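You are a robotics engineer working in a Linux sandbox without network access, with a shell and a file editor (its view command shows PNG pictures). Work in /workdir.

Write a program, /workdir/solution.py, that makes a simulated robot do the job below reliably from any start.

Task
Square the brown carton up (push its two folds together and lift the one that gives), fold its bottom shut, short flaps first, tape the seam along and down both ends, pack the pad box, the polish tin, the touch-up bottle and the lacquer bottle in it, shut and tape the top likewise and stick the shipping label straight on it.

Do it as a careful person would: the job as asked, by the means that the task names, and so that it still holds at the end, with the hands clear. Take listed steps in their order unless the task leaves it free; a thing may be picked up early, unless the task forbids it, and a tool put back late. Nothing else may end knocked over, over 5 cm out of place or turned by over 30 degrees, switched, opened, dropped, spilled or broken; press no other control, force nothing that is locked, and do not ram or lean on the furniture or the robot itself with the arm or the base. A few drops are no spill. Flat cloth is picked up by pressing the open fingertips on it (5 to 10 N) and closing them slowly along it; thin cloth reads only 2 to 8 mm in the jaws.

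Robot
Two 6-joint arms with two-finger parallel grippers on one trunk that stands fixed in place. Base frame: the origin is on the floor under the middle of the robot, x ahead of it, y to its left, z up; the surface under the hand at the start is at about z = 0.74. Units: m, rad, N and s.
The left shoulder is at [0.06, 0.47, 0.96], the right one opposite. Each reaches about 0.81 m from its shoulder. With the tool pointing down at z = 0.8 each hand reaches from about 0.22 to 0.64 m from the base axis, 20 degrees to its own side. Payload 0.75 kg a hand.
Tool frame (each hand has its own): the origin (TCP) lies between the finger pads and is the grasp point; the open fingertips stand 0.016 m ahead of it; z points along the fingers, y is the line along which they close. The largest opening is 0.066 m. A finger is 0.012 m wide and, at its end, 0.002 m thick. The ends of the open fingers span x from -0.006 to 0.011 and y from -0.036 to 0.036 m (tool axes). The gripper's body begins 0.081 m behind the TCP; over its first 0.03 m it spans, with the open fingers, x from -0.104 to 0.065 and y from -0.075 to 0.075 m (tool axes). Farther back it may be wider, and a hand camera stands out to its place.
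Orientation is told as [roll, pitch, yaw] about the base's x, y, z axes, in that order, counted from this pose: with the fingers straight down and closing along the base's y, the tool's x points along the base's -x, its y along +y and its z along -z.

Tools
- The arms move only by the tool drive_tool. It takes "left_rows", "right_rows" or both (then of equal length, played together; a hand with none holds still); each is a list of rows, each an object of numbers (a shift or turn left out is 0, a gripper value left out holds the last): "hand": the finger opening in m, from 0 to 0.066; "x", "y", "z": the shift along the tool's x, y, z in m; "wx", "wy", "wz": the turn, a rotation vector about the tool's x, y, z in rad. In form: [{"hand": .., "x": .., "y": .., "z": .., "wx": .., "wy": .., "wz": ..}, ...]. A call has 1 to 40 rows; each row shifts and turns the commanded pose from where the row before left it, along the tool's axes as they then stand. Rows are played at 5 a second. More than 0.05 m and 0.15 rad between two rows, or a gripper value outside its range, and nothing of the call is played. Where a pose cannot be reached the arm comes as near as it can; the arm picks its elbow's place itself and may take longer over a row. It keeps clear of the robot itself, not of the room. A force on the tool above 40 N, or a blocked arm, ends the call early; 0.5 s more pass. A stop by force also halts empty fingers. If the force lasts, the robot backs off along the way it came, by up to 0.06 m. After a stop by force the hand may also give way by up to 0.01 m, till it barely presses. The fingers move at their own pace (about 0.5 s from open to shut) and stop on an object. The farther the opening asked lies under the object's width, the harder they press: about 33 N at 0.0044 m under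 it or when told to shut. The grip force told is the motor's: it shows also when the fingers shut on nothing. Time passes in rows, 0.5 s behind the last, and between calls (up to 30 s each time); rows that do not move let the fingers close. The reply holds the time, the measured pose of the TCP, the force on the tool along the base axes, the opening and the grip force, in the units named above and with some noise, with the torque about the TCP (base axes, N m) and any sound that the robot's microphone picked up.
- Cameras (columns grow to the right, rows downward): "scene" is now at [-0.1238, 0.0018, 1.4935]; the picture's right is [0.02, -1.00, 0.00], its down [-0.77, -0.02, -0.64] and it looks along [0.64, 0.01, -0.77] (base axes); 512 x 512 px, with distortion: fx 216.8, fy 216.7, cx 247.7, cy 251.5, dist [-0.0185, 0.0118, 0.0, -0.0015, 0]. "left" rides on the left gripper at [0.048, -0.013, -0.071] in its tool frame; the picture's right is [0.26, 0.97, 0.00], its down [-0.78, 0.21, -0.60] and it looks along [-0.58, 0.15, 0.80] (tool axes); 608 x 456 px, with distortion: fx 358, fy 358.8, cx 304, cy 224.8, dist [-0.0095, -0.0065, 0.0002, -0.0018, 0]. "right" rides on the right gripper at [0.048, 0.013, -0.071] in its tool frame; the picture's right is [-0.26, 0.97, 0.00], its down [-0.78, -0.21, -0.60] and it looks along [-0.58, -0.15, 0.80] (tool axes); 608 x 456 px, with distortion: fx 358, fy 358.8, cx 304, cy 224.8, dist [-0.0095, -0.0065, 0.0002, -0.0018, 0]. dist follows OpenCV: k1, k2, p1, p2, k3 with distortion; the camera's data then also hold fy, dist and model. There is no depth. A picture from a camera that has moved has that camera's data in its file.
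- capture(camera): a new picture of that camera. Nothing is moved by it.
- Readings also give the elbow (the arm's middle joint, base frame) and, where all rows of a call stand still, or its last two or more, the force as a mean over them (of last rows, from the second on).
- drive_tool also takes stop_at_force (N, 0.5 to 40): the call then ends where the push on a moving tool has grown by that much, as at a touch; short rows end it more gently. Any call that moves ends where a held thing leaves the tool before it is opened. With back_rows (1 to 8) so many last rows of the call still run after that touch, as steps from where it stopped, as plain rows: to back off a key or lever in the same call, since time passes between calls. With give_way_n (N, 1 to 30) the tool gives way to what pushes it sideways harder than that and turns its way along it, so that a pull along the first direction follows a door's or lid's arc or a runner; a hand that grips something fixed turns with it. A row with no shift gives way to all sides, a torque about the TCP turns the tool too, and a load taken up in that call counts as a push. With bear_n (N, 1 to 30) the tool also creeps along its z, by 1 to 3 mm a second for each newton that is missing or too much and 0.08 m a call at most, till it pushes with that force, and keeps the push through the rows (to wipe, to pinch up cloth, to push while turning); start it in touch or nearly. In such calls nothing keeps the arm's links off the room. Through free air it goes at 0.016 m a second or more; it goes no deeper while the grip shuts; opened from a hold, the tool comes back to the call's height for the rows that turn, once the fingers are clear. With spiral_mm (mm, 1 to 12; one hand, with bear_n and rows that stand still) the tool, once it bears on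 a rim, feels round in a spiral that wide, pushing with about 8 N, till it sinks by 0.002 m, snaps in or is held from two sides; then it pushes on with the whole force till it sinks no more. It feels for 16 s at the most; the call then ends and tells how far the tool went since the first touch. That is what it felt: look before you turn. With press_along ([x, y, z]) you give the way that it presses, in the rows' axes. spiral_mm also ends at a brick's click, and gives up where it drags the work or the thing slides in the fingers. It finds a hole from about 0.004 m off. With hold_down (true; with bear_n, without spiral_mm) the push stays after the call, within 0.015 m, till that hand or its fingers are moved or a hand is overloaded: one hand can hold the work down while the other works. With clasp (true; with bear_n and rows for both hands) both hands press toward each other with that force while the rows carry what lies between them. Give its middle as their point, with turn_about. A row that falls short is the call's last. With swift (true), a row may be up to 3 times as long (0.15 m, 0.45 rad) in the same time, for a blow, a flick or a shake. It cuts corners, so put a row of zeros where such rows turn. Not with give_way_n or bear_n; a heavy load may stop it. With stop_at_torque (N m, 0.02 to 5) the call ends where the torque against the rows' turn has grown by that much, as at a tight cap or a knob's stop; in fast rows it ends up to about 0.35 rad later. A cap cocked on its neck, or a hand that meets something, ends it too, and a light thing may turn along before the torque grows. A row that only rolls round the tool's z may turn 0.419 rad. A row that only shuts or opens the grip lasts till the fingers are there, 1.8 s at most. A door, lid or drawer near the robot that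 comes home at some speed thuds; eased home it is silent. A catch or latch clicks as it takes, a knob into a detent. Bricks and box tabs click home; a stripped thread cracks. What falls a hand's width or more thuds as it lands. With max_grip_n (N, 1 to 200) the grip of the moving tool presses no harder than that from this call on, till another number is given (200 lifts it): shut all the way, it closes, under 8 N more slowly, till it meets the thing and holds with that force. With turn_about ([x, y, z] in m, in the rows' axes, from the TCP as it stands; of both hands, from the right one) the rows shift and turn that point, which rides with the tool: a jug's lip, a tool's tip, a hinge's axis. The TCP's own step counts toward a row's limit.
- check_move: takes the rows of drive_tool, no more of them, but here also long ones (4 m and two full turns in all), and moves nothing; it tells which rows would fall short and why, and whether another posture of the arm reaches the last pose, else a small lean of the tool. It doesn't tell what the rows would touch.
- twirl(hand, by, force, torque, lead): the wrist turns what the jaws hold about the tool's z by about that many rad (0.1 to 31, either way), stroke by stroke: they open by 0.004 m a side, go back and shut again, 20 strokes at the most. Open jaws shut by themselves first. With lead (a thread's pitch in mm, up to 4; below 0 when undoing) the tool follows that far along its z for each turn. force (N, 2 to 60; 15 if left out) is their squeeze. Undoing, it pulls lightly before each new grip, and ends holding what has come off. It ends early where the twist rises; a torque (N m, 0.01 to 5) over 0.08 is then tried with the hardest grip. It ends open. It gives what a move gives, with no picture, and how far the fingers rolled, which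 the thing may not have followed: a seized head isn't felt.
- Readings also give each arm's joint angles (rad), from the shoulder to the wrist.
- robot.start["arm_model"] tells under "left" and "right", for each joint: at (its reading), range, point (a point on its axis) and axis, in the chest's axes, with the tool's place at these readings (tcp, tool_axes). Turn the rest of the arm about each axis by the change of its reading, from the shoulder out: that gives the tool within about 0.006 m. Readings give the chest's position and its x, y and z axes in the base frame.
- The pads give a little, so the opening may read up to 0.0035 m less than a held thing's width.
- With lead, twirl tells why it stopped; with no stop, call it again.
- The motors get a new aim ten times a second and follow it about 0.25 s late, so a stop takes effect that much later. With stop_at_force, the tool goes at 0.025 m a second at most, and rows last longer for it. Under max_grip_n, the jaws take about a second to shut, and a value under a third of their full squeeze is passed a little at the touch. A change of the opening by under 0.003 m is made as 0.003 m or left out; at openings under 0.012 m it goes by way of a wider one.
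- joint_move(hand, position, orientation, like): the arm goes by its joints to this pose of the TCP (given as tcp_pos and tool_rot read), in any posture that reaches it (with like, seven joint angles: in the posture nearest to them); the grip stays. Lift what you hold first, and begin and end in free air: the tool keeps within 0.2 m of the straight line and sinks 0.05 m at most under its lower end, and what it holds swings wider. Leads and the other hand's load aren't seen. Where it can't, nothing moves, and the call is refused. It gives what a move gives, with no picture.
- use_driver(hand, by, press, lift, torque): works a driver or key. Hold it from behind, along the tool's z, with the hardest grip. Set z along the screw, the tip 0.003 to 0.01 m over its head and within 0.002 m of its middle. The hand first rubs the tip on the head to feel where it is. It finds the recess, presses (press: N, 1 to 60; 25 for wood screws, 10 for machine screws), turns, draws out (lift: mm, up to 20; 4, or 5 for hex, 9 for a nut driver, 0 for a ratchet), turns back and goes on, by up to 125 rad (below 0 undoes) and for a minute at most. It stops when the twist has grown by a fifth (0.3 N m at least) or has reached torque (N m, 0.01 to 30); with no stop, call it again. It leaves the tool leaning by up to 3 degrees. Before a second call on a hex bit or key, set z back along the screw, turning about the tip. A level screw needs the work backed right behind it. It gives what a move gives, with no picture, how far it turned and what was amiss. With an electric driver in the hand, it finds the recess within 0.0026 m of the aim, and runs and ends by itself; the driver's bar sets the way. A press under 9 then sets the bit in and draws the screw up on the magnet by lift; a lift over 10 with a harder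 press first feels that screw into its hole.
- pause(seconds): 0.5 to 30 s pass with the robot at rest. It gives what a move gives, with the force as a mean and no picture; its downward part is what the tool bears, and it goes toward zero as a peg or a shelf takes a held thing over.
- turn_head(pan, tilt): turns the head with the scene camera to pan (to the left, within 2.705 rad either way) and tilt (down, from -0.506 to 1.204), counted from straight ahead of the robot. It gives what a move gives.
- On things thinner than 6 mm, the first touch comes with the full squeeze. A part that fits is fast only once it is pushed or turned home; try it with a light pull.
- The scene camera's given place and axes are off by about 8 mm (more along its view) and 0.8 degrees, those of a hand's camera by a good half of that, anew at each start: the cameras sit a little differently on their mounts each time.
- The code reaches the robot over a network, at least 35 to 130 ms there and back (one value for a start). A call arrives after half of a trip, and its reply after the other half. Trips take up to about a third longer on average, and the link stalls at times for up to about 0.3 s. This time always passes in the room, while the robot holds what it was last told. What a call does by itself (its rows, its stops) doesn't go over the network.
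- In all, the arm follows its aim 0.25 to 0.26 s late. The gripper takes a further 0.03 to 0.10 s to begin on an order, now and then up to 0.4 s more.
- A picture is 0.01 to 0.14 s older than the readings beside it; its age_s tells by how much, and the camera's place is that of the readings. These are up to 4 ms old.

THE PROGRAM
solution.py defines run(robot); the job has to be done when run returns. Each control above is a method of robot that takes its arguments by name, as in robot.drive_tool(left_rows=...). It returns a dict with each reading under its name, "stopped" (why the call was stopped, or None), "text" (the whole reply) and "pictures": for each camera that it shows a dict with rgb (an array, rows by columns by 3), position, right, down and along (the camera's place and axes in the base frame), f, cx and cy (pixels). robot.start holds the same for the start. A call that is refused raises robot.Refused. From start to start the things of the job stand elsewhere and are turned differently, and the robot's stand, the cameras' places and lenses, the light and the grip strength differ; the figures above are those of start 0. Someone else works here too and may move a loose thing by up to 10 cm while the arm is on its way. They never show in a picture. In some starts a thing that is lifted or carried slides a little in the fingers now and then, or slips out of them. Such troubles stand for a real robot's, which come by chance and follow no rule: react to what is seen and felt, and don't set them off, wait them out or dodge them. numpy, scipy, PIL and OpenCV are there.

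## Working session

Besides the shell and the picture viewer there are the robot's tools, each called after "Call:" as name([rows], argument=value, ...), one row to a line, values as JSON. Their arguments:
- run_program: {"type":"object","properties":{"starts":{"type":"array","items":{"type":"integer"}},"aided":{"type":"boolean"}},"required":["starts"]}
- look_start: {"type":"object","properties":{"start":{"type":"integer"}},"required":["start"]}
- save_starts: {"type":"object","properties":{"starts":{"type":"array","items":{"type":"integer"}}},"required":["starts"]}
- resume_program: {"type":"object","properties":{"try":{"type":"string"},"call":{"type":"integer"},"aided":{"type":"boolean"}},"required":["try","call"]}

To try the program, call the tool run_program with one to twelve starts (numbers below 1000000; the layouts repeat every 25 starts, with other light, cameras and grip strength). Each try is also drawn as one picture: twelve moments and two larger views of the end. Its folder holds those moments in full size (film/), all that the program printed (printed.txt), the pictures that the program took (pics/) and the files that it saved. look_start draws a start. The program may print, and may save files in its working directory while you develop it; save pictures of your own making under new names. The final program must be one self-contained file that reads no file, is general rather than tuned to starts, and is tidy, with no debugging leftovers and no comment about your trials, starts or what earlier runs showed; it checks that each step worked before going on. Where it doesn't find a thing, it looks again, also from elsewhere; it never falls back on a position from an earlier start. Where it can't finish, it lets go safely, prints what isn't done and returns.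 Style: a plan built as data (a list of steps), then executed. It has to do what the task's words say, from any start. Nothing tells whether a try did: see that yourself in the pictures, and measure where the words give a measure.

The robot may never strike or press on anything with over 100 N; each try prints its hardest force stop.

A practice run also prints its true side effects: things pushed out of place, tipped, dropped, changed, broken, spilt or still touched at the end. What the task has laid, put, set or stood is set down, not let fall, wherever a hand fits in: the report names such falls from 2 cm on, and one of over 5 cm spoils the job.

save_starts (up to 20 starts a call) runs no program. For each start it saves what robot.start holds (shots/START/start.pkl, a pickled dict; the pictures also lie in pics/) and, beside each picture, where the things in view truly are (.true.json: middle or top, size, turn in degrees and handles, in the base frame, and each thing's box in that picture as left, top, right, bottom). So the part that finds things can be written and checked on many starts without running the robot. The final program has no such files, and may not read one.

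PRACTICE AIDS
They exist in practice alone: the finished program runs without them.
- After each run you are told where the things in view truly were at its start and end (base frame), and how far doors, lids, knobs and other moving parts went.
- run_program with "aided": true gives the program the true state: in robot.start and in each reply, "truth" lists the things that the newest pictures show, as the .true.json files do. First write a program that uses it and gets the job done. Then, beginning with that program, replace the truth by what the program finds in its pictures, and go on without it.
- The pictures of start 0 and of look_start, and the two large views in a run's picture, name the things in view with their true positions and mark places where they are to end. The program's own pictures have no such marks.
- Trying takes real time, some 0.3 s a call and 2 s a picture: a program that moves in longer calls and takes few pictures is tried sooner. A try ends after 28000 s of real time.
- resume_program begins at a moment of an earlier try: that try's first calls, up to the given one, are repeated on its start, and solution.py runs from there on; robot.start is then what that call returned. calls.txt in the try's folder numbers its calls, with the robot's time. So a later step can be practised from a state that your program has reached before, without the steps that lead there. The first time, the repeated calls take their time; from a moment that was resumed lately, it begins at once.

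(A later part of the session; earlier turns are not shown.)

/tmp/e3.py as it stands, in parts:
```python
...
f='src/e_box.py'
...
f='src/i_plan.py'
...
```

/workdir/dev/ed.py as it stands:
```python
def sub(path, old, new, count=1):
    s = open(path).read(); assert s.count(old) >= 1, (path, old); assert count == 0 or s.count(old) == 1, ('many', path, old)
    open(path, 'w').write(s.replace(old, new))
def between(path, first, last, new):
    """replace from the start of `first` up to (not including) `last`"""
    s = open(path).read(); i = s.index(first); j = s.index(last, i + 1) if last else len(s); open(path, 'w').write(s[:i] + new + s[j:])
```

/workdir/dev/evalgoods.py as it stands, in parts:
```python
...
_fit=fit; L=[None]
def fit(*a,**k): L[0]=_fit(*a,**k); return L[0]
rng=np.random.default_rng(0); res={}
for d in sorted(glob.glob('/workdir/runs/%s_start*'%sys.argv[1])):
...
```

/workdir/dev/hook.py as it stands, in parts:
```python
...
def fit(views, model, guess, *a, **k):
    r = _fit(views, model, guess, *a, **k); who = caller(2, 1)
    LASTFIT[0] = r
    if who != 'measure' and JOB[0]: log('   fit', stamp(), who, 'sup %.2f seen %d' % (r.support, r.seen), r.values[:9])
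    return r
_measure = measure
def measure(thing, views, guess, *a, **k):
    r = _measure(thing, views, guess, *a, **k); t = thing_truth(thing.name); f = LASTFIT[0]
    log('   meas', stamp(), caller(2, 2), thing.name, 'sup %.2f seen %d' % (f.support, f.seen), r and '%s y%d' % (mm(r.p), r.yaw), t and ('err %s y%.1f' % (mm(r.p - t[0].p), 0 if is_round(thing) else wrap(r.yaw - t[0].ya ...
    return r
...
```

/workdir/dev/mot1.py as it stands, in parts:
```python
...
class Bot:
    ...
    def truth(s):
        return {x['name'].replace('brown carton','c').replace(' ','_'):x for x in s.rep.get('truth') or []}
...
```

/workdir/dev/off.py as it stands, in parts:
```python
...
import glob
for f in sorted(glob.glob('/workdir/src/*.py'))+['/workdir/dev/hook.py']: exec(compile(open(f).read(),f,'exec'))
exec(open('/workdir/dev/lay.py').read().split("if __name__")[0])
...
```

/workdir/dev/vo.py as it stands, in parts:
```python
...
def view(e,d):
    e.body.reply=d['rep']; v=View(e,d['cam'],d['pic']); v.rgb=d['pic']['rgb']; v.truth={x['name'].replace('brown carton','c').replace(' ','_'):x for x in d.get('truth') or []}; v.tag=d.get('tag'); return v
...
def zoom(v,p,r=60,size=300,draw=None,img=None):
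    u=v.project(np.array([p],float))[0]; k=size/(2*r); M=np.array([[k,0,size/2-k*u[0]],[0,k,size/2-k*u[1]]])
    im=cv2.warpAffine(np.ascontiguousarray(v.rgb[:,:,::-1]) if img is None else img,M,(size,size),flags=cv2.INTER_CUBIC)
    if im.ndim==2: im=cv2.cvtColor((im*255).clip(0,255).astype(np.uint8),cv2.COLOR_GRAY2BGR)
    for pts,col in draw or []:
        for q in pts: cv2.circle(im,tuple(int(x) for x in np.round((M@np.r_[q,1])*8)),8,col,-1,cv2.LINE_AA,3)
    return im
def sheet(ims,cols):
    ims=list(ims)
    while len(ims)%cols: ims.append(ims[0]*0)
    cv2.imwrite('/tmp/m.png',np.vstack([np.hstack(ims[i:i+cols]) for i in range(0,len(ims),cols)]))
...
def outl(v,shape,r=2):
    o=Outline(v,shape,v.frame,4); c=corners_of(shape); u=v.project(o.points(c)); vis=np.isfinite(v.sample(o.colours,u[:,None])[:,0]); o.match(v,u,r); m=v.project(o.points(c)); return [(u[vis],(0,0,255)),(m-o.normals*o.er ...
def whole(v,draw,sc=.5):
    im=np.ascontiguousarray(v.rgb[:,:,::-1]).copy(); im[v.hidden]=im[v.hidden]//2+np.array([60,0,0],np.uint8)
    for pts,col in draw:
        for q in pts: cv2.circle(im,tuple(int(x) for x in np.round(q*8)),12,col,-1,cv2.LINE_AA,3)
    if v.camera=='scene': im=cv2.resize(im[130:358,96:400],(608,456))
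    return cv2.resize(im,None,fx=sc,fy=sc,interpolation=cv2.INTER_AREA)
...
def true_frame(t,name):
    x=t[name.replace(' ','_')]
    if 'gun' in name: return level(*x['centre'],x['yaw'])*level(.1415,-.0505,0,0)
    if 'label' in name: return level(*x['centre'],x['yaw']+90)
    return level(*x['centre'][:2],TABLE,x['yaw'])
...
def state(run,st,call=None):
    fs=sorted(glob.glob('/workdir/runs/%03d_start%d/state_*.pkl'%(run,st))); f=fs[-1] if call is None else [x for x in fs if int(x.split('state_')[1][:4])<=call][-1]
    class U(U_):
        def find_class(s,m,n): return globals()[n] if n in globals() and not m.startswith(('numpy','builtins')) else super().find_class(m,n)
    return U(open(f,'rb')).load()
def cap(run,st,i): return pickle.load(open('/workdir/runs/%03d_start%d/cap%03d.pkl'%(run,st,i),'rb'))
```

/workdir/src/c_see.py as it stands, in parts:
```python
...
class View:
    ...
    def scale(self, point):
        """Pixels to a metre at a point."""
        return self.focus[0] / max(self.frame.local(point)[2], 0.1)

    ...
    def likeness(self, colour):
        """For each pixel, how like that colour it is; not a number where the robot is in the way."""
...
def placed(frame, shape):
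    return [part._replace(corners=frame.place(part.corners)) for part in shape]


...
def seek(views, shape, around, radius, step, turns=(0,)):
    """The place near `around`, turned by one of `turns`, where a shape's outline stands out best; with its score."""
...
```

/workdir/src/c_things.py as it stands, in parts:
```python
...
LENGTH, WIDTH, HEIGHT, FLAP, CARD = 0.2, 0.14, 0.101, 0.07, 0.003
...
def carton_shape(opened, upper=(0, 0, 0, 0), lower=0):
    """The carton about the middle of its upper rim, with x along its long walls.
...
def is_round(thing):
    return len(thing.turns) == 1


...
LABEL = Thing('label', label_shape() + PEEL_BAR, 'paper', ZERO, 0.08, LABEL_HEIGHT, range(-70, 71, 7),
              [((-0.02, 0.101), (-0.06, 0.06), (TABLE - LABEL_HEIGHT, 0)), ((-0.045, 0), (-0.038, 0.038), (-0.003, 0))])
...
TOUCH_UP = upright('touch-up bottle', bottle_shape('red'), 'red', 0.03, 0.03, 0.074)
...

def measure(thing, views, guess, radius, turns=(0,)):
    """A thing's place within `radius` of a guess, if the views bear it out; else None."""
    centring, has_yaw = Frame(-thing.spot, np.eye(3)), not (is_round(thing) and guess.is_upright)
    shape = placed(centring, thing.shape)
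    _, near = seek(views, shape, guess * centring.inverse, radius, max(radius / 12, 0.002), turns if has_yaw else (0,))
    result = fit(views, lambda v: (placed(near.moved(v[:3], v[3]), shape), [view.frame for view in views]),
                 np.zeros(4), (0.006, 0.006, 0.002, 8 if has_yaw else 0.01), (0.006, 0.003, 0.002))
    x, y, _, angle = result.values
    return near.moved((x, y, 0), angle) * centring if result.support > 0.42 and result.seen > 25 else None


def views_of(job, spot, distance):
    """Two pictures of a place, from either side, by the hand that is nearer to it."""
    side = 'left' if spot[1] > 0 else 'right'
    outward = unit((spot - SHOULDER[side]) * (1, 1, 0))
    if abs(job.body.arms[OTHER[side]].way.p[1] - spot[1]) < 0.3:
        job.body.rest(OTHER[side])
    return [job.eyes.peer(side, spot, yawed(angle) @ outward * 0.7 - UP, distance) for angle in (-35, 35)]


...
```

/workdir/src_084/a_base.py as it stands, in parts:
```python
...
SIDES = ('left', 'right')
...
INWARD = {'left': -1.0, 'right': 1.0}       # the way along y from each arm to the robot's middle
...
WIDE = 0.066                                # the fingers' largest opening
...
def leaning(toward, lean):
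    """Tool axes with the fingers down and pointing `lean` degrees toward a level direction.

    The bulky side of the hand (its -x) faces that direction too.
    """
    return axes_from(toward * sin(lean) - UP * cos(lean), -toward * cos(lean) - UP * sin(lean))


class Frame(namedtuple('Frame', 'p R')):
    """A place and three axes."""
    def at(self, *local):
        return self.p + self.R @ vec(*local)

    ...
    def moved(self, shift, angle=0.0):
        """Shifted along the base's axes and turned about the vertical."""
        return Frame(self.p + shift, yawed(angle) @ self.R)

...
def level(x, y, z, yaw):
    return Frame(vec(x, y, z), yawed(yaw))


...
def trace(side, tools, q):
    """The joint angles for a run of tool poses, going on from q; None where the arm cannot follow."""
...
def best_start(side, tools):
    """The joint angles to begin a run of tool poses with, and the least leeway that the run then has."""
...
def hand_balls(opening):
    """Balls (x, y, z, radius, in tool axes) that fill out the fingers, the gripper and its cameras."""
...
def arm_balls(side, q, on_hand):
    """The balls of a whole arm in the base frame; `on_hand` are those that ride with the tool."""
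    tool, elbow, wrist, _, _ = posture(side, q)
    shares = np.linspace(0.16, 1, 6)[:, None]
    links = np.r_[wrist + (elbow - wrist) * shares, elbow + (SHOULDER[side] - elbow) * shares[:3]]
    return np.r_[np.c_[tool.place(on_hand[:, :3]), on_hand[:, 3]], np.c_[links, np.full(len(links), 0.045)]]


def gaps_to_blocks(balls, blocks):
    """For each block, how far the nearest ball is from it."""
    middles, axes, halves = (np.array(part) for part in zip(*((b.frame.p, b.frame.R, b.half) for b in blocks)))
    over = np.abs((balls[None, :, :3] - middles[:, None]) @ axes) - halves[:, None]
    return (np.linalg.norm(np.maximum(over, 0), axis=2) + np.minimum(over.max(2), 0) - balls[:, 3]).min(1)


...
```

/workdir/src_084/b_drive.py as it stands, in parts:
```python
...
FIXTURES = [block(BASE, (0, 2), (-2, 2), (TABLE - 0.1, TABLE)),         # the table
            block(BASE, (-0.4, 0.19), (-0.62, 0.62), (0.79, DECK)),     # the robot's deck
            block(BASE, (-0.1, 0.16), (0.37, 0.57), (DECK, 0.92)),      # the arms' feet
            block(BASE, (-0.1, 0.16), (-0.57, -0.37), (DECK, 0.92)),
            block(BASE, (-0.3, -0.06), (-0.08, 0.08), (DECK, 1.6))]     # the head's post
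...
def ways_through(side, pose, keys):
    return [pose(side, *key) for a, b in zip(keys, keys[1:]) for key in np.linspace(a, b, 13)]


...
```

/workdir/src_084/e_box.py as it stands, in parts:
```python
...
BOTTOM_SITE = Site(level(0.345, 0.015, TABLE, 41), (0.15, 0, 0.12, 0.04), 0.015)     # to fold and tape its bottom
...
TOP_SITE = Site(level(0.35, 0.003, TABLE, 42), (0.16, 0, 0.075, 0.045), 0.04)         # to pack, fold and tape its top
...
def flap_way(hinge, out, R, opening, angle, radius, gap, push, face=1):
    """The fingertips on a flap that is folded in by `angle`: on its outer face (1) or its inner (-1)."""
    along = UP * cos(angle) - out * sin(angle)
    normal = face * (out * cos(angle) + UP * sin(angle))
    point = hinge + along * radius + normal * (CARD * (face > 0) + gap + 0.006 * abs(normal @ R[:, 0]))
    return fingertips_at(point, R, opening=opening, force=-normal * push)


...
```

View /tmp/m.png

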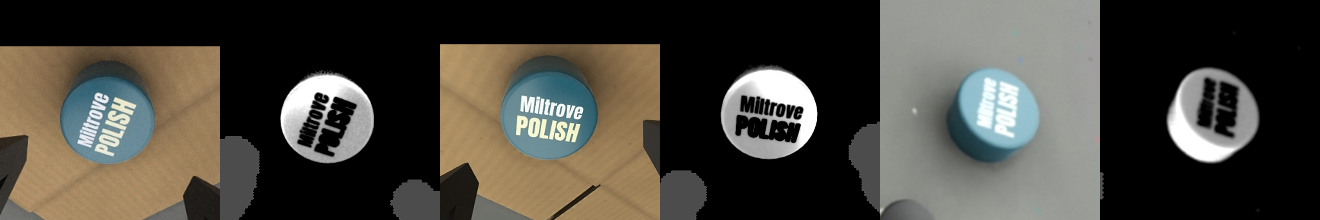

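```bash
cd /workdir && export OMP_NUM_THREADS=1 OPENBLAS_NUM_THREADS=1 && python - <<'E'
exec(open('dev/ed.py').read())
between('src/c_things.py','def measure(thing','def views_of','''def measure(thing, views, guess, radius, turns=(0,)):
    """A thing's place at a guess or within `radius` of it, if the views bear it out; else None."""
    def fitted(near):
        result = fit(views, lambda v: (placed(near.moved(v[:3], v[3]), shape), [view.frame for view in views]),
                     np.zeros(4), (0.006, 0.006, 0.002, 8 if has_yaw else 0.01), (0.006, 0.003, 0.002))
        x, y, _, angle = result.values
        return result.support * (result.seen > 25), near.moved((x, y, 0), angle) * centring

    centring, has_yaw = Frame(-thing.spot, np.eye(3)), not (is_round(thing) and guess.is_upright)
    shape, centre = placed(centring, thing.shape), guess * centring.inverse
    _, best = seek(views, shape, centre, radius, max(radius / 12, 0.002), turns if has_yaw else (0,))
    support, frame = max(fitted(centre), fitted(best), key=lambda option: option[0])
    return frame if support > 0.45 else None


''')
sub('dev/hook.py','''    LASTFIT[0] = r
    if who != 'measure' and''','''    if who == 'fitted' and (LASTFIT[0] is None or r.support * (r.seen > 25) >= LASTFIT[0].support): LASTFIT[0] = r
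    if who != 'fitted' and''')
sub('dev/hook.py','''    r = _measure(thing''','''    LASTFIT[0] = None; r = _measure(thing''')
sub('dev/evalgoods.py','''def fit(*a,**k): L[0]=_fit(*a,**k); return L[0]''','''def fit(*a,**k):
    r=_fit(*a,**k); L.append(r); L[0]=max(L[-2:] if L[-2] else L[-1:],key=lambda x:x.support*(x.seen>25)); return r''')
E
python dev/evalgoods.py 084;  grep -H "meas.*\(label sup 0.[4-6]\|is_packed.*sup 0.[0-5]\)" runs/08[14]_start*/log.txt | cut -c1-170
```

```text
('polish tin', 'inspect') 24 new min/med 0.73 0.97 old 0.74 0.97 | false max 0.00 p90 0.00 | err max 0.0007 [(0.73, 4, 161), (0.84, 10, 33), (0.85, 19, 158)]
('pad box', 'inspect') 22 new min/med 0.67 0.96 old 0.48 0.94 | false max 0.46 p90 0.00 | err max 0.0008 [(0.67, 4, 153), (0.78, 14, 164), (0.84, 14, 39)]
('lacquer bottle', 'inspect') 23 new min/med 0.62 0.74 old 0.59 0.70 | false max 0.00 p90 0.00 | err max 0.0006 [(0.62, 4, 177), (0.65, 12, 182), (0.69, 4, 39)]
('touch-up bottle', 'inspect') 20 new min/med 0.68 0.75 old 0.67 0.74 | false max 0.00 p90 0.00 | err max 0.0007 [(0.68, 4, 35), (0.71, 10, 39), (0.72, 4, 169)]
('pad box', 'confirm') 33 new min/med 0.80 0.98 old 0.40 0.98 | false max 0.00 p90 0.00 | err max 0.0028 [(0.8, 12, 162), (0.83, 19, 154), (0.86, 19, 149)]
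('touch-up bottle', 'confirm') 32 new min/med 0.71 0.76 old 0.68 0.79 | false max 0.00 p90 0.00 | err max 0.0008 [(0.71, 6, 167), (0.72, 14, 44), (0.72, 14, 45)]
('lacquer bottle', 'confirm') 36 new min/med 0.64 0.78 old 0.31 0.74 | false max 0.00 p90 0.00 | err max 0.0009 [(0.64, 19, 44), (0.67, 19, 45), (0.68, 20, 50)]
('polish tin', 'confirm') 31 new min/med 0.60 0.95 old 0.59 0.95 | false max 0.00 p90 0.00 | err max 0.0007 [(0.6, 23, 47), (0.62, 23, 48), (0.8, 14, 176)]
runs/081_start0/log.txt:   meas #611 c163 is_packed<action touch-up bottle sup 0.56 seen 32 (316 32 745) y138 err (3 -2 1) y0.0 tilt 0
runs/081_start11/log.txt:   meas #609 c169 is_packed<action touch-up bottle sup 0.52 seen 33 (315 29 745) y136 err (-1 0 1) y0.0 tilt 0
runs/081_start11/log.txt:   meas #646 c177 is_packed<action lacquer bottle sup 0.59 seen 37 (369 -37 745) y-33 err (-1 2 1) y0.0 tilt 0
runs/081_start13/log.txt:   meas #654 c174 is_packed<action touch-up bottle sup 0.52 seen 33 (315 33 745) y162 err (3 3 1) y0.0 tilt 0
runs/081_start16/log.txt:   meas #638 c173 is_packed<action touch-up bottle sup 0.47 seen 32 (315 25 745) y148 err (4 4 1) y0.0 tilt 0
runs/081_start17/log.txt:   meas #689 c190 is_packed<action touch-up bottle sup 0.42 seen 33 (336 48 745) y147 err (-4 -3 1) y0.0 tilt 0
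runs/081_start21/log.txt:   meas #758 c197 is_packed<action touch-up bottle sup 0.45 seen 33 (317 28 745) y152 err (-1 -3 1) y0.0 tilt 0
runs/081_start21/log.txt:   meas #933 c244 inspect<locate label sup 0.46 seen 175 (596 230 815) y12 err (-6 0 0) y-0.1 tilt 1
runs/081_start21/log.txt:   meas #999 c265 inspect<locate label sup 0.60 seen 187 (597 236 815) y8 err (0 1 0) y-0.3 tilt 0
runs/081_start22/log.txt:   meas #658 c174 is_packed<action touch-up bottle sup 0.51 seen 39 (314 29 745) y131 err (-2 0 1) y0.0 tilt 0
runs/081_start3/log.txt:   meas #821 c213 is_packed<action touch-up bottle sup 0.56 seen 36 (312 18 745) y149 err (-3 -1 1) y0.0 tilt 0
runs/081_start8/log.txt:   meas #662 c180 is_packed<action touch-up bottle sup 0.49 seen 37 (313 23 745) y147 err (-4 3 1) y0.0 tilt 0
runs/081_start9/log.txt:   meas #580 c163 is_packed<action touch-up bottle sup 0.44 seen 34 (317 26 745) y163 err (-1 2 1) y0.0 tilt 0
runs/084_start14/log.txt:   meas #685 c187 is_packed<action touch-up bottle sup 0.48 seen 33 (318 31 745) y151 err (3 4 1) y0.0 tilt 0
runs/084_start19/log.txt:   meas #661 c173 is_packed<action touch-up bottle sup 0.57 seen 35 (316 30 745) y162 err (3 6 1) y0.0 tilt 0
runs/084_start21/log.txt:   meas #629 c168 is_packed<action touch-up bottle sup 0.48 seen 33 (317 29 745) y146 err (-2 -1 1) y0.0 tilt 0
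runs/084_start23/log.txt:   meas #688 c179 is_packed<action touch-up bottle sup 0.56 seen 32 (322 30 745) y136 err (1 -2 1) y0.0 tilt 0
runs/084_start3/log.txt:   meas #695 c180 is_packed<action touch-up bottle sup 0.45 seen 33 (318 22 745) y147 err (3 4 1) y0.0 tilt 0
runs/084_start4/log.txt:   meas #666 c176 is_packed<action touch-up bottle sup 0.45 seen 40 (316 30 745) y148 err (4 -3 1) y0.0 tilt 0
runs/084_start6/log.txt:   meas #629 c170 is_packed<action touch-up bottle sup 0.52 seen 33 (319 -7 745) y147 err (1 1 1) y0.0 tilt 0
```

```bash
cd /workdir && export OMP_NUM_THREADS=1 OPENBLAS_NUM_THREADS=1 && cat > /tmp/v1.py <<'E'
exec(open('dev/vo.py').read())
_fit=fit; L=[]
def fit(*a,**k): L.append(_fit(*a,**k)); return L[-1]
ims=[]
for run,st,c,p in ((81,17,189,(336,48)),(81,21,196,(317,28)),(81,9,162,(317,26)),(84,3,179,(318,22)),(84,4,175,(316,30)),(84,14,186,(318,31))):
    job=state(run,st,140)[0]
    v=view(job.eyes,cap(run,st,c)); f=level(p[0]/1000,p[1]/1000,.745,0); p=f.at(0,0,.04); s=v.scale(p)
    r=measure(TOUCH_UP,[v],f,.02); print(st,[(round(x.support,2),x.seen) for x in L[-2:]])
    ims.append(zoom(v,p,r=s*.035,size=240,draw=outl(v,placed(r or f,TOUCH_UP.shape))))
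job=state(81,21,140)[0]
for c in (242,243,263,264):
    v=view(job.eyes,cap(81,21,c)); f=true_frame({'label':next(x for k,x in v.truth.items() if k.endswith('label'))},'label'); s=v.scale(f.p)
    ims.append(zoom(v,f.p,r=s*.09,size=240,draw=outl(v,placed(f,LABEL.shape))))
sheet(ims,6)
E
python /tmp/v1.py
```

```text
17 [(np.float64(0.62), np.int64(52)), (np.float64(0.62), np.int64(52))]
21 [(np.float64(0.65), np.int64(51)), (np.float64(0.65), np.int64(51))]
9 [(np.float64(0.62), np.int64(53)), (np.float64(0.62), np.int64(53))]
3 [(np.float64(0.68), np.int64(50)), (np.float64(0.66), np.int64(50))]
4 [(np.float64(0.52), np.int64(60)), (np.float64(0.57), np.int64(60))]
14 [(np.float64(0.64), np.int64(50)), (np.float64(0.64), np.int64(50))]
```

View /tmp/m.png

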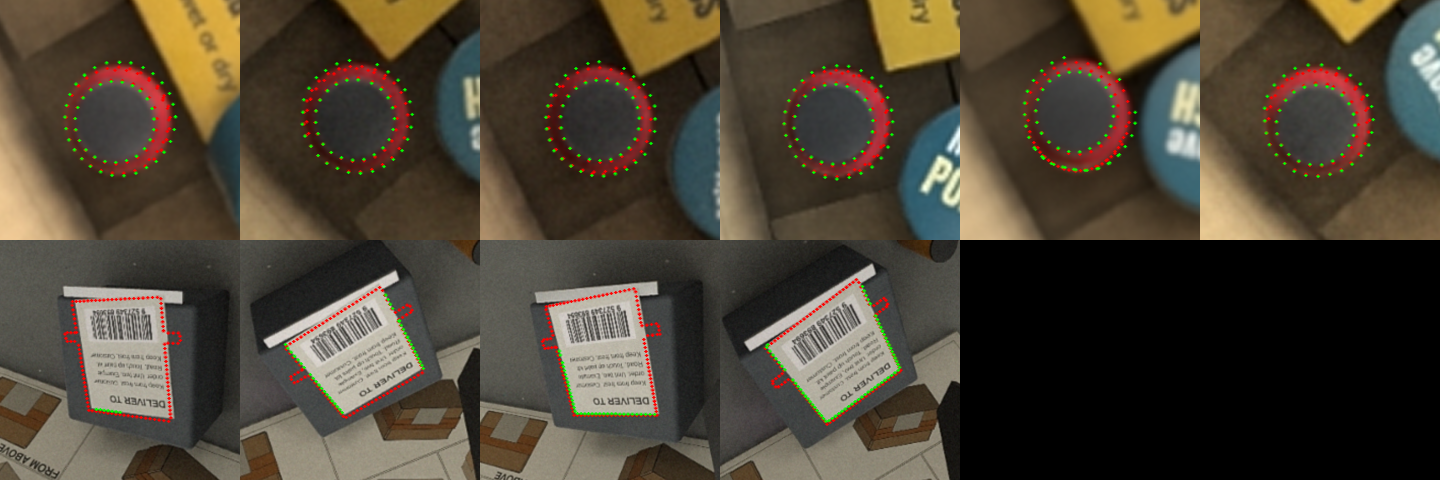

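```bash
cd /workdir && grep -H "MOVED.*label" runs/08[14]_start*/log.txt | cut -c1-220 | head -12; echo; awk '/## spread the bottom/{p=1} p' runs/084_start8/log.txt | cut -c1-200 | head -70
```

```text
runs/081_start0/log.txt:   MOVED #798-799 shipping_label [0.554, 0.186, 0.815] -81.0 -> [0.556, 0.186, 0.821] -80.0 tilt 0 grip<peel_label<stick_label
runs/081_start11/log.txt:   MOVED #795-796 shipping_label [0.576, 0.14, 0.815] -90.0 -> [0.578, 0.139, 0.821] -90.0 tilt 0 grip<peel_label<stick_label
runs/081_start13/log.txt:   MOVED #850-851 shipping_label [0.569, 0.239, 0.815] -88.0 -> [0.571, 0.239, 0.821] -88.0 tilt 0 grip<peel_label<stick_label
runs/081_start16/log.txt:   MOVED #846-847 shipping_label [0.576, 0.29, 0.815] -90.0 -> [0.579, 0.289, 0.821] -90.0 tilt 0 grip<peel_label<stick_label
runs/081_start17/log.txt:   MOVED #893-894 shipping_label [0.576, 0.24, 0.815] -90.0 -> [0.578, 0.24, 0.821] -89.0 tilt 0 grip<peel_label<stick_label
runs/081_start21/log.txt:   MOVED #475-476 shipping_label [0.572, 0.223, 0.815] -82.0 -> [0.602, 0.23, 0.816] -77.0 tilt 1 travel<put_gun_back<let_go
runs/081_start22/log.txt:   MOVED #837-838 shipping_label [0.576, 0.14, 0.815] -90.0 -> [0.577, 0.14, 0.821] -90.0 tilt 0 grip<peel_label<stick_label
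runs/081_start9/log.txt:   MOVED #772-773 shipping_label [0.576, 0.14, 0.815] -90.0 -> [0.578, 0.14, 0.821] -90.0 tilt 0 grip<peel_label<stick_label
runs/084_start12/log.txt:   MOVED #855-856 shipping_label [0.618, 0.186, 0.815] -90.0 -> [0.62, 0.185, 0.821] -90.0 tilt 0 grip<peel_label<stick_label
runs/084_start14/log.txt:   MOVED #873-874 shipping_label [0.576, 0.19, 0.815] -90.0 -> [0.577, 0.19, 0.821] -90.0 tilt 0 grip<peel_label<stick_label
runs/084_start19/log.txt:   MOVED #850-851 shipping_label [0.644, 0.273, 0.815] -83.0 -> [0.646, 0.272, 0.821] -83.0 tilt 0 grip<peel_label<stick_label
runs/084_start21/log.txt:   MOVED #817-818 shipping_label [0.572, 0.223, 0.815] -82.0 -> [0.573, 0.223, 0.821] -82.0 tilt 0 grip<peel_label<stick_label

## spread the bottom's long flaps #321 c79 t=568
   fit #326 c82 confirm_carton sup 0.92 seen 351 [-0.001 -0.001  0.354]
   #327 c82 slide_box 0.345,0.015,0.911,41,0.03,0.05 lw=88 mid(344 5 861) c(298 60 861) y-138 t90 | miss (1 -1 1) (1 0 2) op (58 57) 
   fit #332 c85 attempt sup 0.76 seen 651 [ 0.001  0.001  0.399 89.042  0.042  0.686 -1.016  1.237]
   fit #332 c85 attempt sup 0.76 seen 651 [ 0.004 -0.007  0.39  89.027  0.014  0.694 -0.979  1.23 ]
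   fit #332 c85 attempt sup 0.76 seen 652 [-0.004  0.     0.392 89.087  0.1    0.691 -1.068  1.227]
   fit #332 c85 attempt sup 0.43 seen 813 [ -0.004   0.      0.54   89.441   0.731 -41.521  -1.727 -60.219]
   fit #332 c85 attempt sup 0.40 seen 696 [ -0.003   0.     -5.244  89.724  84.958 -33.822  93.155 -60.419]
   fit #332 c85 attempt sup 0.66 seen 620 [-0.005  0.    -5.424 88.598 84.685  0.507 91.755  0.961]
   fit #332 c85 attempt sup 0.49 seen 572 [-0.003  0.    -5.308 90.01  85.315 12.883 90.    35.152]
   fit #332 c85 attempt sup 0.45 seen 571 [-0.003  0.    -5.294 90.022 90.    90.    90.    89.029]
   LOOK #332 c85 (342 12 912) y41.4 [89  0  1 -1  1] | true lw=88 mid(344 5 861) c(298 60 861) y-138 t90
   fit #337 c88 confirm_carton sup 0.68 seen 325 [0.   0.   0.84]
   #338 c88 bend_flaps 1.23,0.055,0.02,0 lw=88 mid(344 5 861) c(298 60 861) y-138 t90 | miss (0 -2 5) (0 1 5) op (66 66) 
   #342 c88 bend_flaps -67,0.038,0,5.5 fb=-87 kb=-38 kt=18 lw=87 mid(359 -12 860) c(314 44 862) y-139 t91 | miss (0 7 -8) (-6 4 -5) op (66 66) 
   MOVED #342-343 c [0.314, 0.044, 0.862] -139.0 -> [0.317, 0.04, 0.865] -139.0 tilt 93 wait<bend_flaps<flare_long_flaps
   #343 c88 bend_flaps wait fb=-90 kb=-37 kt=18 lw=87 mid(362 -16 861) c(317 40 865) y-139 t93 | miss (0 6 -8) (-3 0 -7) op (66 66) 
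   #344 c88 bend_flaps -25,0.085,0.04,0 fb=-46 kb=-18 kt=7 lw=89 mid(355 -6 861) c(309 50 861) y-140 t90 | miss (0 5 -9) (2 -3 -9) op (66 66) 
   fit #349 c91 attempt sup 0.69 seen 823 [ -0.     -0.003  -1.996  89.737   0.397 -44.754   1.882 -18.293]
   fit #349 c91 attempt sup 0.69 seen 823 [ -0.001   0.001  -1.996  89.738   0.397 -44.755   1.885 -18.29 ]
   fit #349 c91 attempt sup 0.70 seen 677 [ -0.001   0.001  -1.964  89.728   0.438  11.804  -0.359 -18.273]
   fit #349 c91 attempt sup 0.69 seen 823 [ -0.001   0.001  -1.997  89.737   0.401 -44.754   1.881 -18.293]
   fit #349 c91 attempt sup 0.54 seen 720 [ -0.001   0.001  -2.196  89.724  74.611 -44.686  91.255 -18.294]
   fit #349 c91 attempt sup 0.56 seen 640 [ -0.001   0.001   9.724  89.521  91.732   3.273  86.041 -18.487]
   fit #349 c91 attempt sup 0.38 seen 589 [-0.001  0.     4.036 89.801 86.486  9.294 89.793 47.452]
   fit #349 c91 attempt sup 0.35 seen 586 [-0.001  0.     3.977 89.794 91.161 89.841 89.796 91.852]
   LOOK #349 c91 (351 2 912) y39.4 [ 90   0  12   0 -18] | true fb=-46 kb=-18 lw=89 mid(355 -6 861) c(309 50 861) y-140 t90
   FAIL check #349 c91
   fit #354 c94 confirm_carton sup 0.62 seen 331 [0.002 0.002 0.396]
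   #355 c94 bend_flaps 11.8,0.055,0.02,0 fb=-46 kb=-18 kt=7 lw=89 mid(355 -6 861) c(309 50 861) y-140 t90 | miss (-1 -1 2) (0 1 3) op (66 66) 
   #357 c94 bend_flaps -67,0.038,0,5.5 fb=-87 kb=-34 kt=17 lw=88 mid(368 -21 861) c(324 36 865) y-141 t93 | miss (-2 2 -3) (-4 3 0) op (66 66) 
   #358 c94 bend_flaps wait fb=-87 kb=-34 kt=17 lw=88 mid(369 -21 861) c(325 35 865) y-141 t93 | miss (-1 2 -3) (-4 3 -2) op (66 66) 
   #359 c94 bend_flaps -25,0.085,0.04,0 fb=-50 kb=-19 kt=7 lw=88 mid(378 -31 861) c(334 26 861) y-141 t90 | miss (-1 2 -2) (-1 0 -2) op (66 66) 
   fit #364 c97 attempt sup 0.68 seen 832 [ -0.001  -0.006  -0.493  88.512   0.304 -48.875  -0.211 -18.429]
   fit #364 c97 attempt sup 0.68 seen 832 [ -0.001  -0.004  -0.49   88.503   0.307 -48.877  -0.195 -18.425]
   fit #364 c97 attempt sup 0.69 seen 666 [ -0.001  -0.004  -0.503  88.536   0.372   8.83   -0.362 -18.418]
   fit #364 c97 attempt sup 0.68 seen 832 [ -0.001  -0.004  -0.491  88.504   0.307 -48.879  -0.197 -18.424]
   fit #364 c97 attempt sup 0.61 seen 725 [ -0.001  -0.004  -0.53   88.54   85.579 -48.915  89.476 -18.347]
   fit #364 c97 attempt sup 0.57 seen 647 [  0.005   0.005   5.407  88.447  91.308   1.783 102.404 -18.313]
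   fit #364 c97 attempt sup 0.41 seen 619 [-0.009  0.003 -0.521 88.502 85.972  8.614 90.    23.757]
   fit #364 c97 attempt sup 0.39 seen 551 [-0.009  0.003 -0.563 88.54  91.266 91.058 90.    90.49 ]
   LOOK #364 c97 (375 -24 912) y38.9 [ 89   0   9   0 -18] | true fb=-50 kb=-19 lw=88 mid(378 -31 861) c(334 26 861) y-141 t90
   FAIL check #364 c97
   MOVED #364-365 c [0.334, 0.026, 0.861] -141.0 -> [0.339, 0.015, 0.861] -142.0 tilt 90 travel<approach<approach_carton
   fit #369 c100 confirm_carton sup 0.71 seen 400 [-0.003 -0.011 -0.996]
   #370 c100 slide_box 0.345,0.015,0.911,41,0.03,0.05 fb=-41 kb=-18 kt=6 lw=91 mid(355 -1 861) c(313 58 861) y-146 t90 | miss (1 -1 1) (1 0 2) op (58 57) 
   fit #377 c103 attempt sup 0.72 seen 661 [ -0.      0.001  -2.597  91.889   0.554  13.808  -0.384 -18.715]
   fit #377 c103 attempt sup 0.72 seen 663 [ -0.001   0.005  -0.595  91.9     0.546  18.359  -0.465 -18.707]
   fit #377 c103 attempt sup 0.69 seen 701 [ -0.001   0.005  -0.589  91.756   0.524 -10.644  -0.132 -18.746]
   fit #377 c103 attempt sup 0.69 seen 822 [ -0.007  -0.004  -0.646  91.872   0.501 -39.192  -0.062 -18.63 ]
   fit #377 c103 attempt sup 0.58 seen 730 [  0.008  -0.002  -0.731  91.891  77.407 -39.221  93.271 -18.522]
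   fit #377 c103 attempt sup 0.57 seen 652 [ -0.001   0.005   5.281  91.749  90.417   2.575  86.46  -18.617]
   fit #377 c103 attempt sup 0.40 seen 587 [-0.002  0.004  5.577 91.884 90.539  8.455 89.766 19.349]
   fit #377 c103 attempt sup 0.33 seen 593 [-0.001  0.004  5.623 91.834 90.008 90.066 89.993 93.2  ]
   LOOK #377 c103 (352 8 912) y34.4 [ 92   1  18   0 -19] | true fb=-41 kb=-18 lw=91 mid(355 -1 861) c(313 58 861) y-146 t90
   fit #382 c106 confirm_carton sup 0.74 seen 388 [ 0.001 -0.     0.699]
   #383 c106 slide_box 0.345,0.015,0.911,41,0.03,0.05 fb=-40 kb=-18 kt=6 lw=93 mid(353 2 861) c(309 59 861) y-145 t90 | miss (1 -1 1) (1 0 1) op (58 57) 
   fit #388 c109 attempt sup 0.71 seen 597 [  0.     -0.002  -2.47   94.261   0.869  16.246  -1.91  -18.954]
   fit #388 c109 attempt sup 0.71 seen 597 [  0.001  -0.007  -0.473  94.254   0.847  16.239  -1.896 -18.951]
   fit #388 c109 attempt sup 0.68 seen 647 [ -0.001   0.008  -0.463  94.437   1.596 -11.01   -1.971 -18.998]
   fit #388 c109 attempt sup 0.69 seen 773 [ -0.008  -0.001  -0.455  93.906   0.564 -38.998  -1.293 -18.9  ]
   fit #388 c109 attempt sup 0.57 seen 681 [  0.001  -0.007  -6.394  94.471  78.163 -39.072  86.957 -18.912]
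   fit #388 c109 attempt sup 0.54 seen 597 [ -0.001   0.008  -0.398  94.657  90.419 -10.241  91.125 -18.966]
   fit #388 c109 attempt sup 0.39 seen 513 [ 0.001 -0.008 -0.291 93.498 90.452 15.884 89.849 59.504]
   fit #388 c109 attempt sup 0.35 seen 531 [ 0.001 -0.008 -0.3   93.511 90.057 92.329 89.874 90.537]
   LOOK #388 c109 (350 10 912) y34.5 [ 94   1  16  -2 -19] | true fb=-40 kb=-18 lw=93 mid(353 2 861) c(309 59 861) y-145 t90
   fit #393 c112 confirm_carton sup 0.70 seen 393 [ 0.001 -0.001  0.044]
   #394 c112 slide_box 0.345,0.015,0.911,41,0.03,0.05 fb=-40 kb=-18 kt=6 lw=93 mid(354 3 861) c(310 60 861) y-146 t90 | miss (0 -1 1) (0 0 1) op (58 57) 
   fit #399 c115 attempt sup 0.70 seen 582 [ -0.003   0.001   0.878  93.706   0.019  11.712  -1.131 -18.944]
   fit #399 c115 attempt sup 0.70 seen 582 [ -0.007  -0.     -1.12   93.705   0.016  12.465  -1.126 -18.945]
```

```bash
cd /workdir && for d in runs/084_start*; do echo "== ${d##*/}"; awk '/^##/{p=($0~/spread the bottom/)} p' $d/log.txt | grep "bend_flaps [-0-9.]*,0.055,0.02\|bend_flaps wait\|LOOK" | head -4 | tail -3 | cut -c1-170; done
```

```text
== 084_start10
== 084_start12
   #350 c94 bend_flaps 1.77,0.055,0.02,0 lw=90 mid(338 2 861) c(289 55 861) y-138 t90 | miss (0 -3 3) (1 0 4) op (66 66) 
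   #355 c94 bend_flaps wait fb=-70 kb=-78 lw=87 mid(336 3 861) c(289 57 861) y-136 t90 | miss (1 4 0) (1 -3 -6) op (66 66) 
   LOOK #361 c97 (340 10 912) y44.5 [ 87   0 -39   1 -43] | true fb=-39 kb=-43 lw=87 mid(336 3 861) c(289 57 861) y-136 t90
== 084_start14
   #376 c102 bend_flaps 2.84,0.055,0.02,0 lw=88 mid(340 8 862) c(294 64 861) y-139 t90 | miss (-1 -1 4) (-1 0 3) op (66 66) 
   #381 c102 bend_flaps wait fb=-72 kb=-77 lw=88 mid(340 8 861) c(294 64 861) y-139 t90 | miss (2 2 -2) (2 -2 -5) op (66 66) 
   LOOK #387 c105 (343 14 912) y41.1 [ 89   1 -41   0 -43] | true fb=-40 kb=-43 lw=88 mid(340 8 861) c(294 64 861) y-139 t90
== 084_start15
== 084_start19
   #337 c86 bend_flaps 2.04,0.055,0.02,0 lw=90 mid(338 5 861) c(291 59 861) y-139 t90 | miss (0 -2 3) (1 1 1) op (66 66) 
   #341 c86 bend_flaps wait fb=-75 ft=1 kb=-70 lw=89 mid(336 8 861) c(289 62 861) y-139 t90 | miss (-1 3 -3) (2 -1 1) op (66 66) 
   LOOK #347 c89 (340 13 912) y41.9 [ 90   0 -43  -1 -38] | true fb=-41 kb=-38 lw=89 mid(336 8 861) c(289 62 861) y-139 t90
== 084_start20
== 084_start21
   #327 c84 bend_flaps 1.32,0.055,0.02,0 lw=88 mid(344 13 861) c(298 68 861) y-139 t90 | miss (1 -1 4) (0 3 3) op (66 66) 
   #332 c84 bend_flaps wait fb=-77 kb=-78 lw=88 mid(344 14 861) c(297 69 861) y-138 t90 | miss (-2 3 -4) (3 -3 -3) op (66 66) 
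   LOOK #338 c87 (343 14 912) y41.6 [ 89   0 -43   0 -43] | true fb=-43 kb=-43 lw=88 mid(344 14 861) c(297 69 861) y-138 t90
== 084_start23
   #339 c86 bend_flaps 1.23,0.055,0.02,0 lw=89 mid(342 15 861) c(295 69 861) y-139 t90 | miss (-2 -2 3) (0 2 4) op (66 66) 
   #344 c86 bend_flaps wait fb=-71 kb=-80 lw=88 mid(342 15 861) c(296 70 861) y-139 t90 | miss (2 1 -1) (-1 -1 -6) op (66 66) 
   LOOK #350 c89 (343 13 912) y41.0 [ 89   0 -41   1 -44] | true fb=-39 kb=-44 lw=88 mid(342 15 861) c(296 70 861) y-139 t90
== 084_start3
   #389 c96 bend_flaps 1.93,0.055,0.02,0 lw=88 mid(340 5 861) c(294 60 861) y-139 t90 | miss (0 -1 2) (-1 0 4) op (66 66) 
   #394 c96 bend_flaps wait fb=-68 kb=-69 lw=87 mid(339 6 861) c(293 61 861) y-137 t90 | miss (-1 0 0) (4 -4 5) op (66 66) 
   LOOK #400 c99 (340 12 912) y42.7 [ 87   1 -38  -1 -38] | true fb=-38 kb=-37 lw=87 mid(339 6 861) c(293 61 861) y-137 t90
== 084_start4
   #358 c92 bend_flaps 1.95,0.055,0.02,0 lw=88 mid(336 15 861) c(289 69 861) y-138 t90 | miss (1 1 3) (0 1 7) op (66 66) 
   #363 c92 bend_flaps wait fb=-70 kb=-78 lw=87 mid(334 15 861) c(288 70 861) y-138 t90 | miss (-1 0 -1) (2 -5 -4) op (66 66) 
   LOOK #369 c95 (340 14 912) y41.6 [ 88   2 -40   0 -43] | true fb=-39 kb=-43 lw=87 mid(334 15 861) c(288 70 861) y-138 t90
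== 084_start6
   #319 c84 bend_flaps 1.39,0.055,0.02,0 lw=89 mid(342 11 861) c(294 65 861) y-139 t90 | miss (0 -2 4) (-1 1 4) op (66 66) 
   #324 c84 bend_flaps wait fb=-76 kb=-81 lw=89 mid(341 12 861) c(294 66 861) y-139 t90 | miss (-1 2 -3) (3 -3 -6) op (66 66) 
   LOOK #330 c87 (341 12 912) y41.5 [ 89   0 -42   0 -45] | true fb=-42 kb=-45 lw=89 mid(341 12 861) c(294 66 861) y-139 t90
== 084_start8
   #338 c88 bend_flaps 1.23,0.055,0.02,0 lw=88 mid(344 5 861) c(298 60 861) y-138 t90 | miss (0 -2 5) (0 1 5) op (66 66) 
   #343 c88 bend_flaps wait fb=-90 kb=-37 kt=18 lw=87 mid(362 -16 861) c(317 40 865) y-139 t93 | miss (0 6 -8) (-3 0 -7) op (66 66) 
   LOOK #349 c91 (351 2 912) y39.4 [ 90   0  12   0 -18] | true fb=-46 kb=-18 lw=89 mid(355 -6 861) c(309 50 861) y-140 t90
```

```bash
cd /workdir && export OMP_NUM_THREADS=1 OPENBLAS_NUM_THREADS=1 && cat > /tmp/v1.py <<'E'
exec(open('dev/vo.py').read())
ims=[];ms=[]
job=state(84,8,330)[0]
f=level(.351,.002,.912,39.4)
for c in (88,89,90):
    v=view(job.eyes,cap(84,8,c)); sh=placed(f,carton_shape(90,(0,-45,1,-18),0))
    ims.append(whole(v,outl(v,sh,3),.8)); m=(np.nan_to_num(v.likeness('card'),nan=.3)*255).astype(np.uint8); v.rgb=np.dstack([m]*3); ms.append(whole(v,[],.8))
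sheet(ims+ms,3)
E
python /tmp/v1.py
```

```text
(no output)
```

View /tmp/m.png

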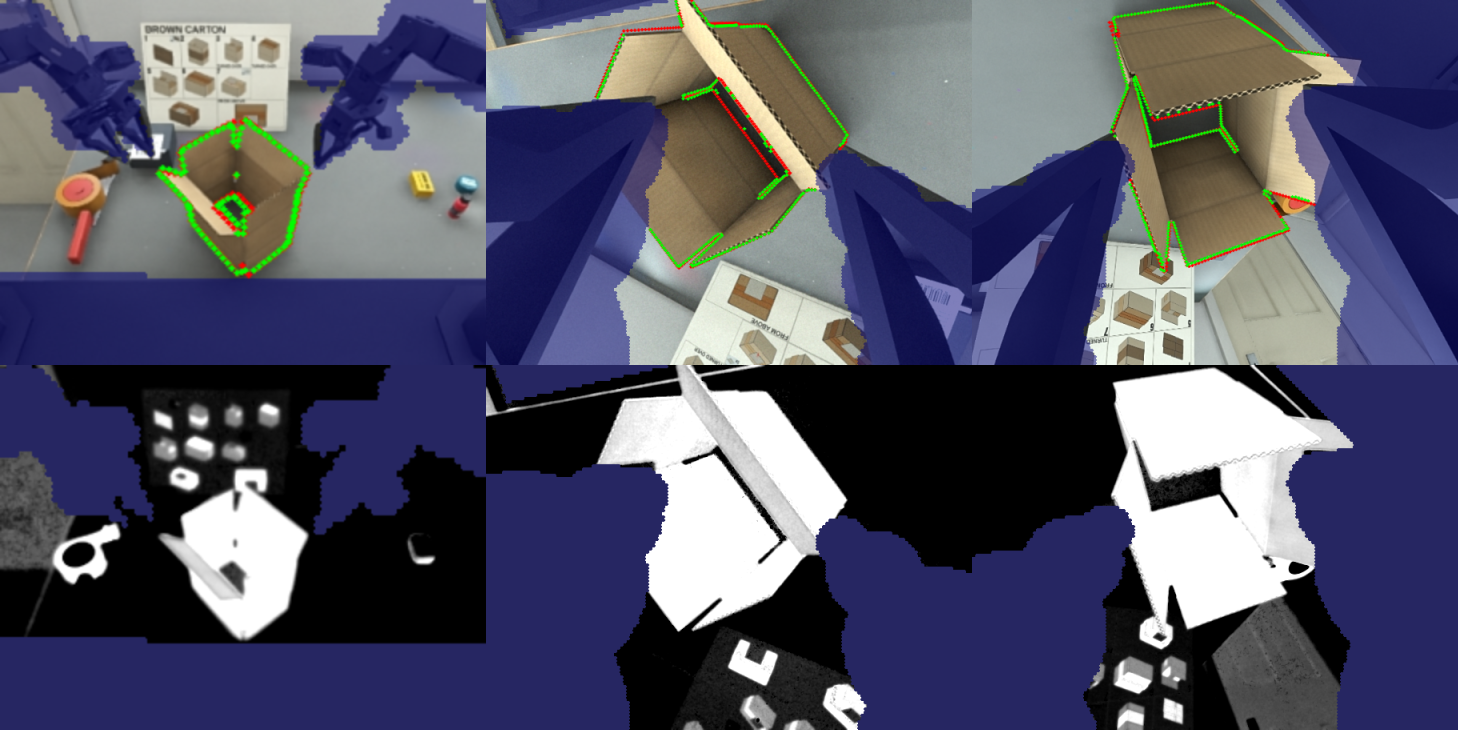

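```bash
cd /workdir && export OMP_NUM_THREADS=1 OPENBLAS_NUM_THREADS=1 && grep "meas" runs/084_start8/log.txt | head -6 | cut -c1-150; cat > /tmp/v3.py <<'E'
exec(open('dev/vo.py').read())
for name,site,z,end in (('bottom',BOTTOM_SITE,.9115,-67),('top',TOP_SITE,.8425,-77)):
  for top in (25,50,60,70):
    def pose_for(box):
        def pose(side, angle, radius, gap, push):
            out = -INWARD[side] * box.R[:, 1]
            R = leaning(-out, np.interp(angle, (end, -30), (top, 38)))
            return flap_way(box.p + out * WIDTH / 2, out, R, WIDE, angle, radius, gap, push, -1)
        return pose
    o=[]
    for side in SIDES:
        L=[];G=[];W=[]
        for dx,dy,da in itertools.product((-.015,.015),(-.015-site.give,.015),(-6,6)):
            box=level(site.frame.p[0]+dx,site.frame.p[1]+dy,z,site.frame.yaw+da)
            ways=ways_through(side,pose_for(box),[(0,.1,.02,0),(0,.055,.02,0),(-30,.05,0,0),(end,.047,0,0),(-25,.085,.04,0)])
            q,l=best_start(side,ways); L.append(l)
            if l>0:
                tr=trace(side,ways,q); G.append(min(gaps_to_blocks(arm_balls(side,q,hand_balls(WIDE)),FIXTURES).min() for q in tr[::3])); W.append(min(abs(q[4]) for q in tr))
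        o.append('%s lee %.2f gap %.3f wrist %.2f'%(side,min(L),min(G or [-1]),min(W or [-1])))
    print(name,top,*o)
E
python /tmp/v3.py
```

```text
   meas #94 c30 inspect<locate label sup 0.98 seen 183 (572 248 815) y0 err (-4 8 1) y-0.0 tilt 0
   meas #101 c32 inspect<locate tape gun sup 0.87 seen 431 (545 345 769) y1 err (-5 7 0) y-0.5 tilt 0
   meas #107 c34 inspect<locate lacquer bottle sup 0.75 seen 131 (658 136 740) y0 err (-2 9 0) y0.0 tilt 0
   meas #114 c36 inspect<locate polish tin sup 0.96 seen 101 (621 -82 740) y0 err (0 10 0) y0.0 tilt 0
   meas #120 c38 inspect<locate pad box sup 0.93 seen 134 (485 -167 740) y72 err (0 8 0) y0.2 tilt 0
   meas #126 c40 inspect<locate touch-up bottle sup 0.75 seen 134 (550 -178 740) y0 err (0 9 0) y0.0 tilt 0
bottom 25 left lee 0.96 gap 0.108 wrist 0.44 right lee -1.00 gap 0.079 wrist 1.35
bottom 50 left lee 0.68 gap 0.106 wrist 0.02 right lee -1.00 gap 0.070 wrist 1.35
bottom 60 left lee 0.20 gap 0.088 wrist 0.03 right lee -1.00 gap 0.062 wrist 1.35
bottom 70 left lee -1.00 gap 0.070 wrist 0.09 right lee -1.00 gap 0.054 wrist 1.35
top 25 left lee 0.81 gap 0.040 wrist 0.22 right lee 0.26 gap 0.058 wrist 1.17
top 50 left lee 0.05 gap 0.030 wrist 0.05 right lee 0.09 gap 0.038 wrist 1.23
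top 60 left lee -1.00 gap 0.012 wrist 0.11 right lee -1.00 gap 0.049 wrist 1.23
top 70 left lee -1.00 gap -0.007 wrist 0.11 right lee -1.00 gap 0.038 wrist 1.23
```

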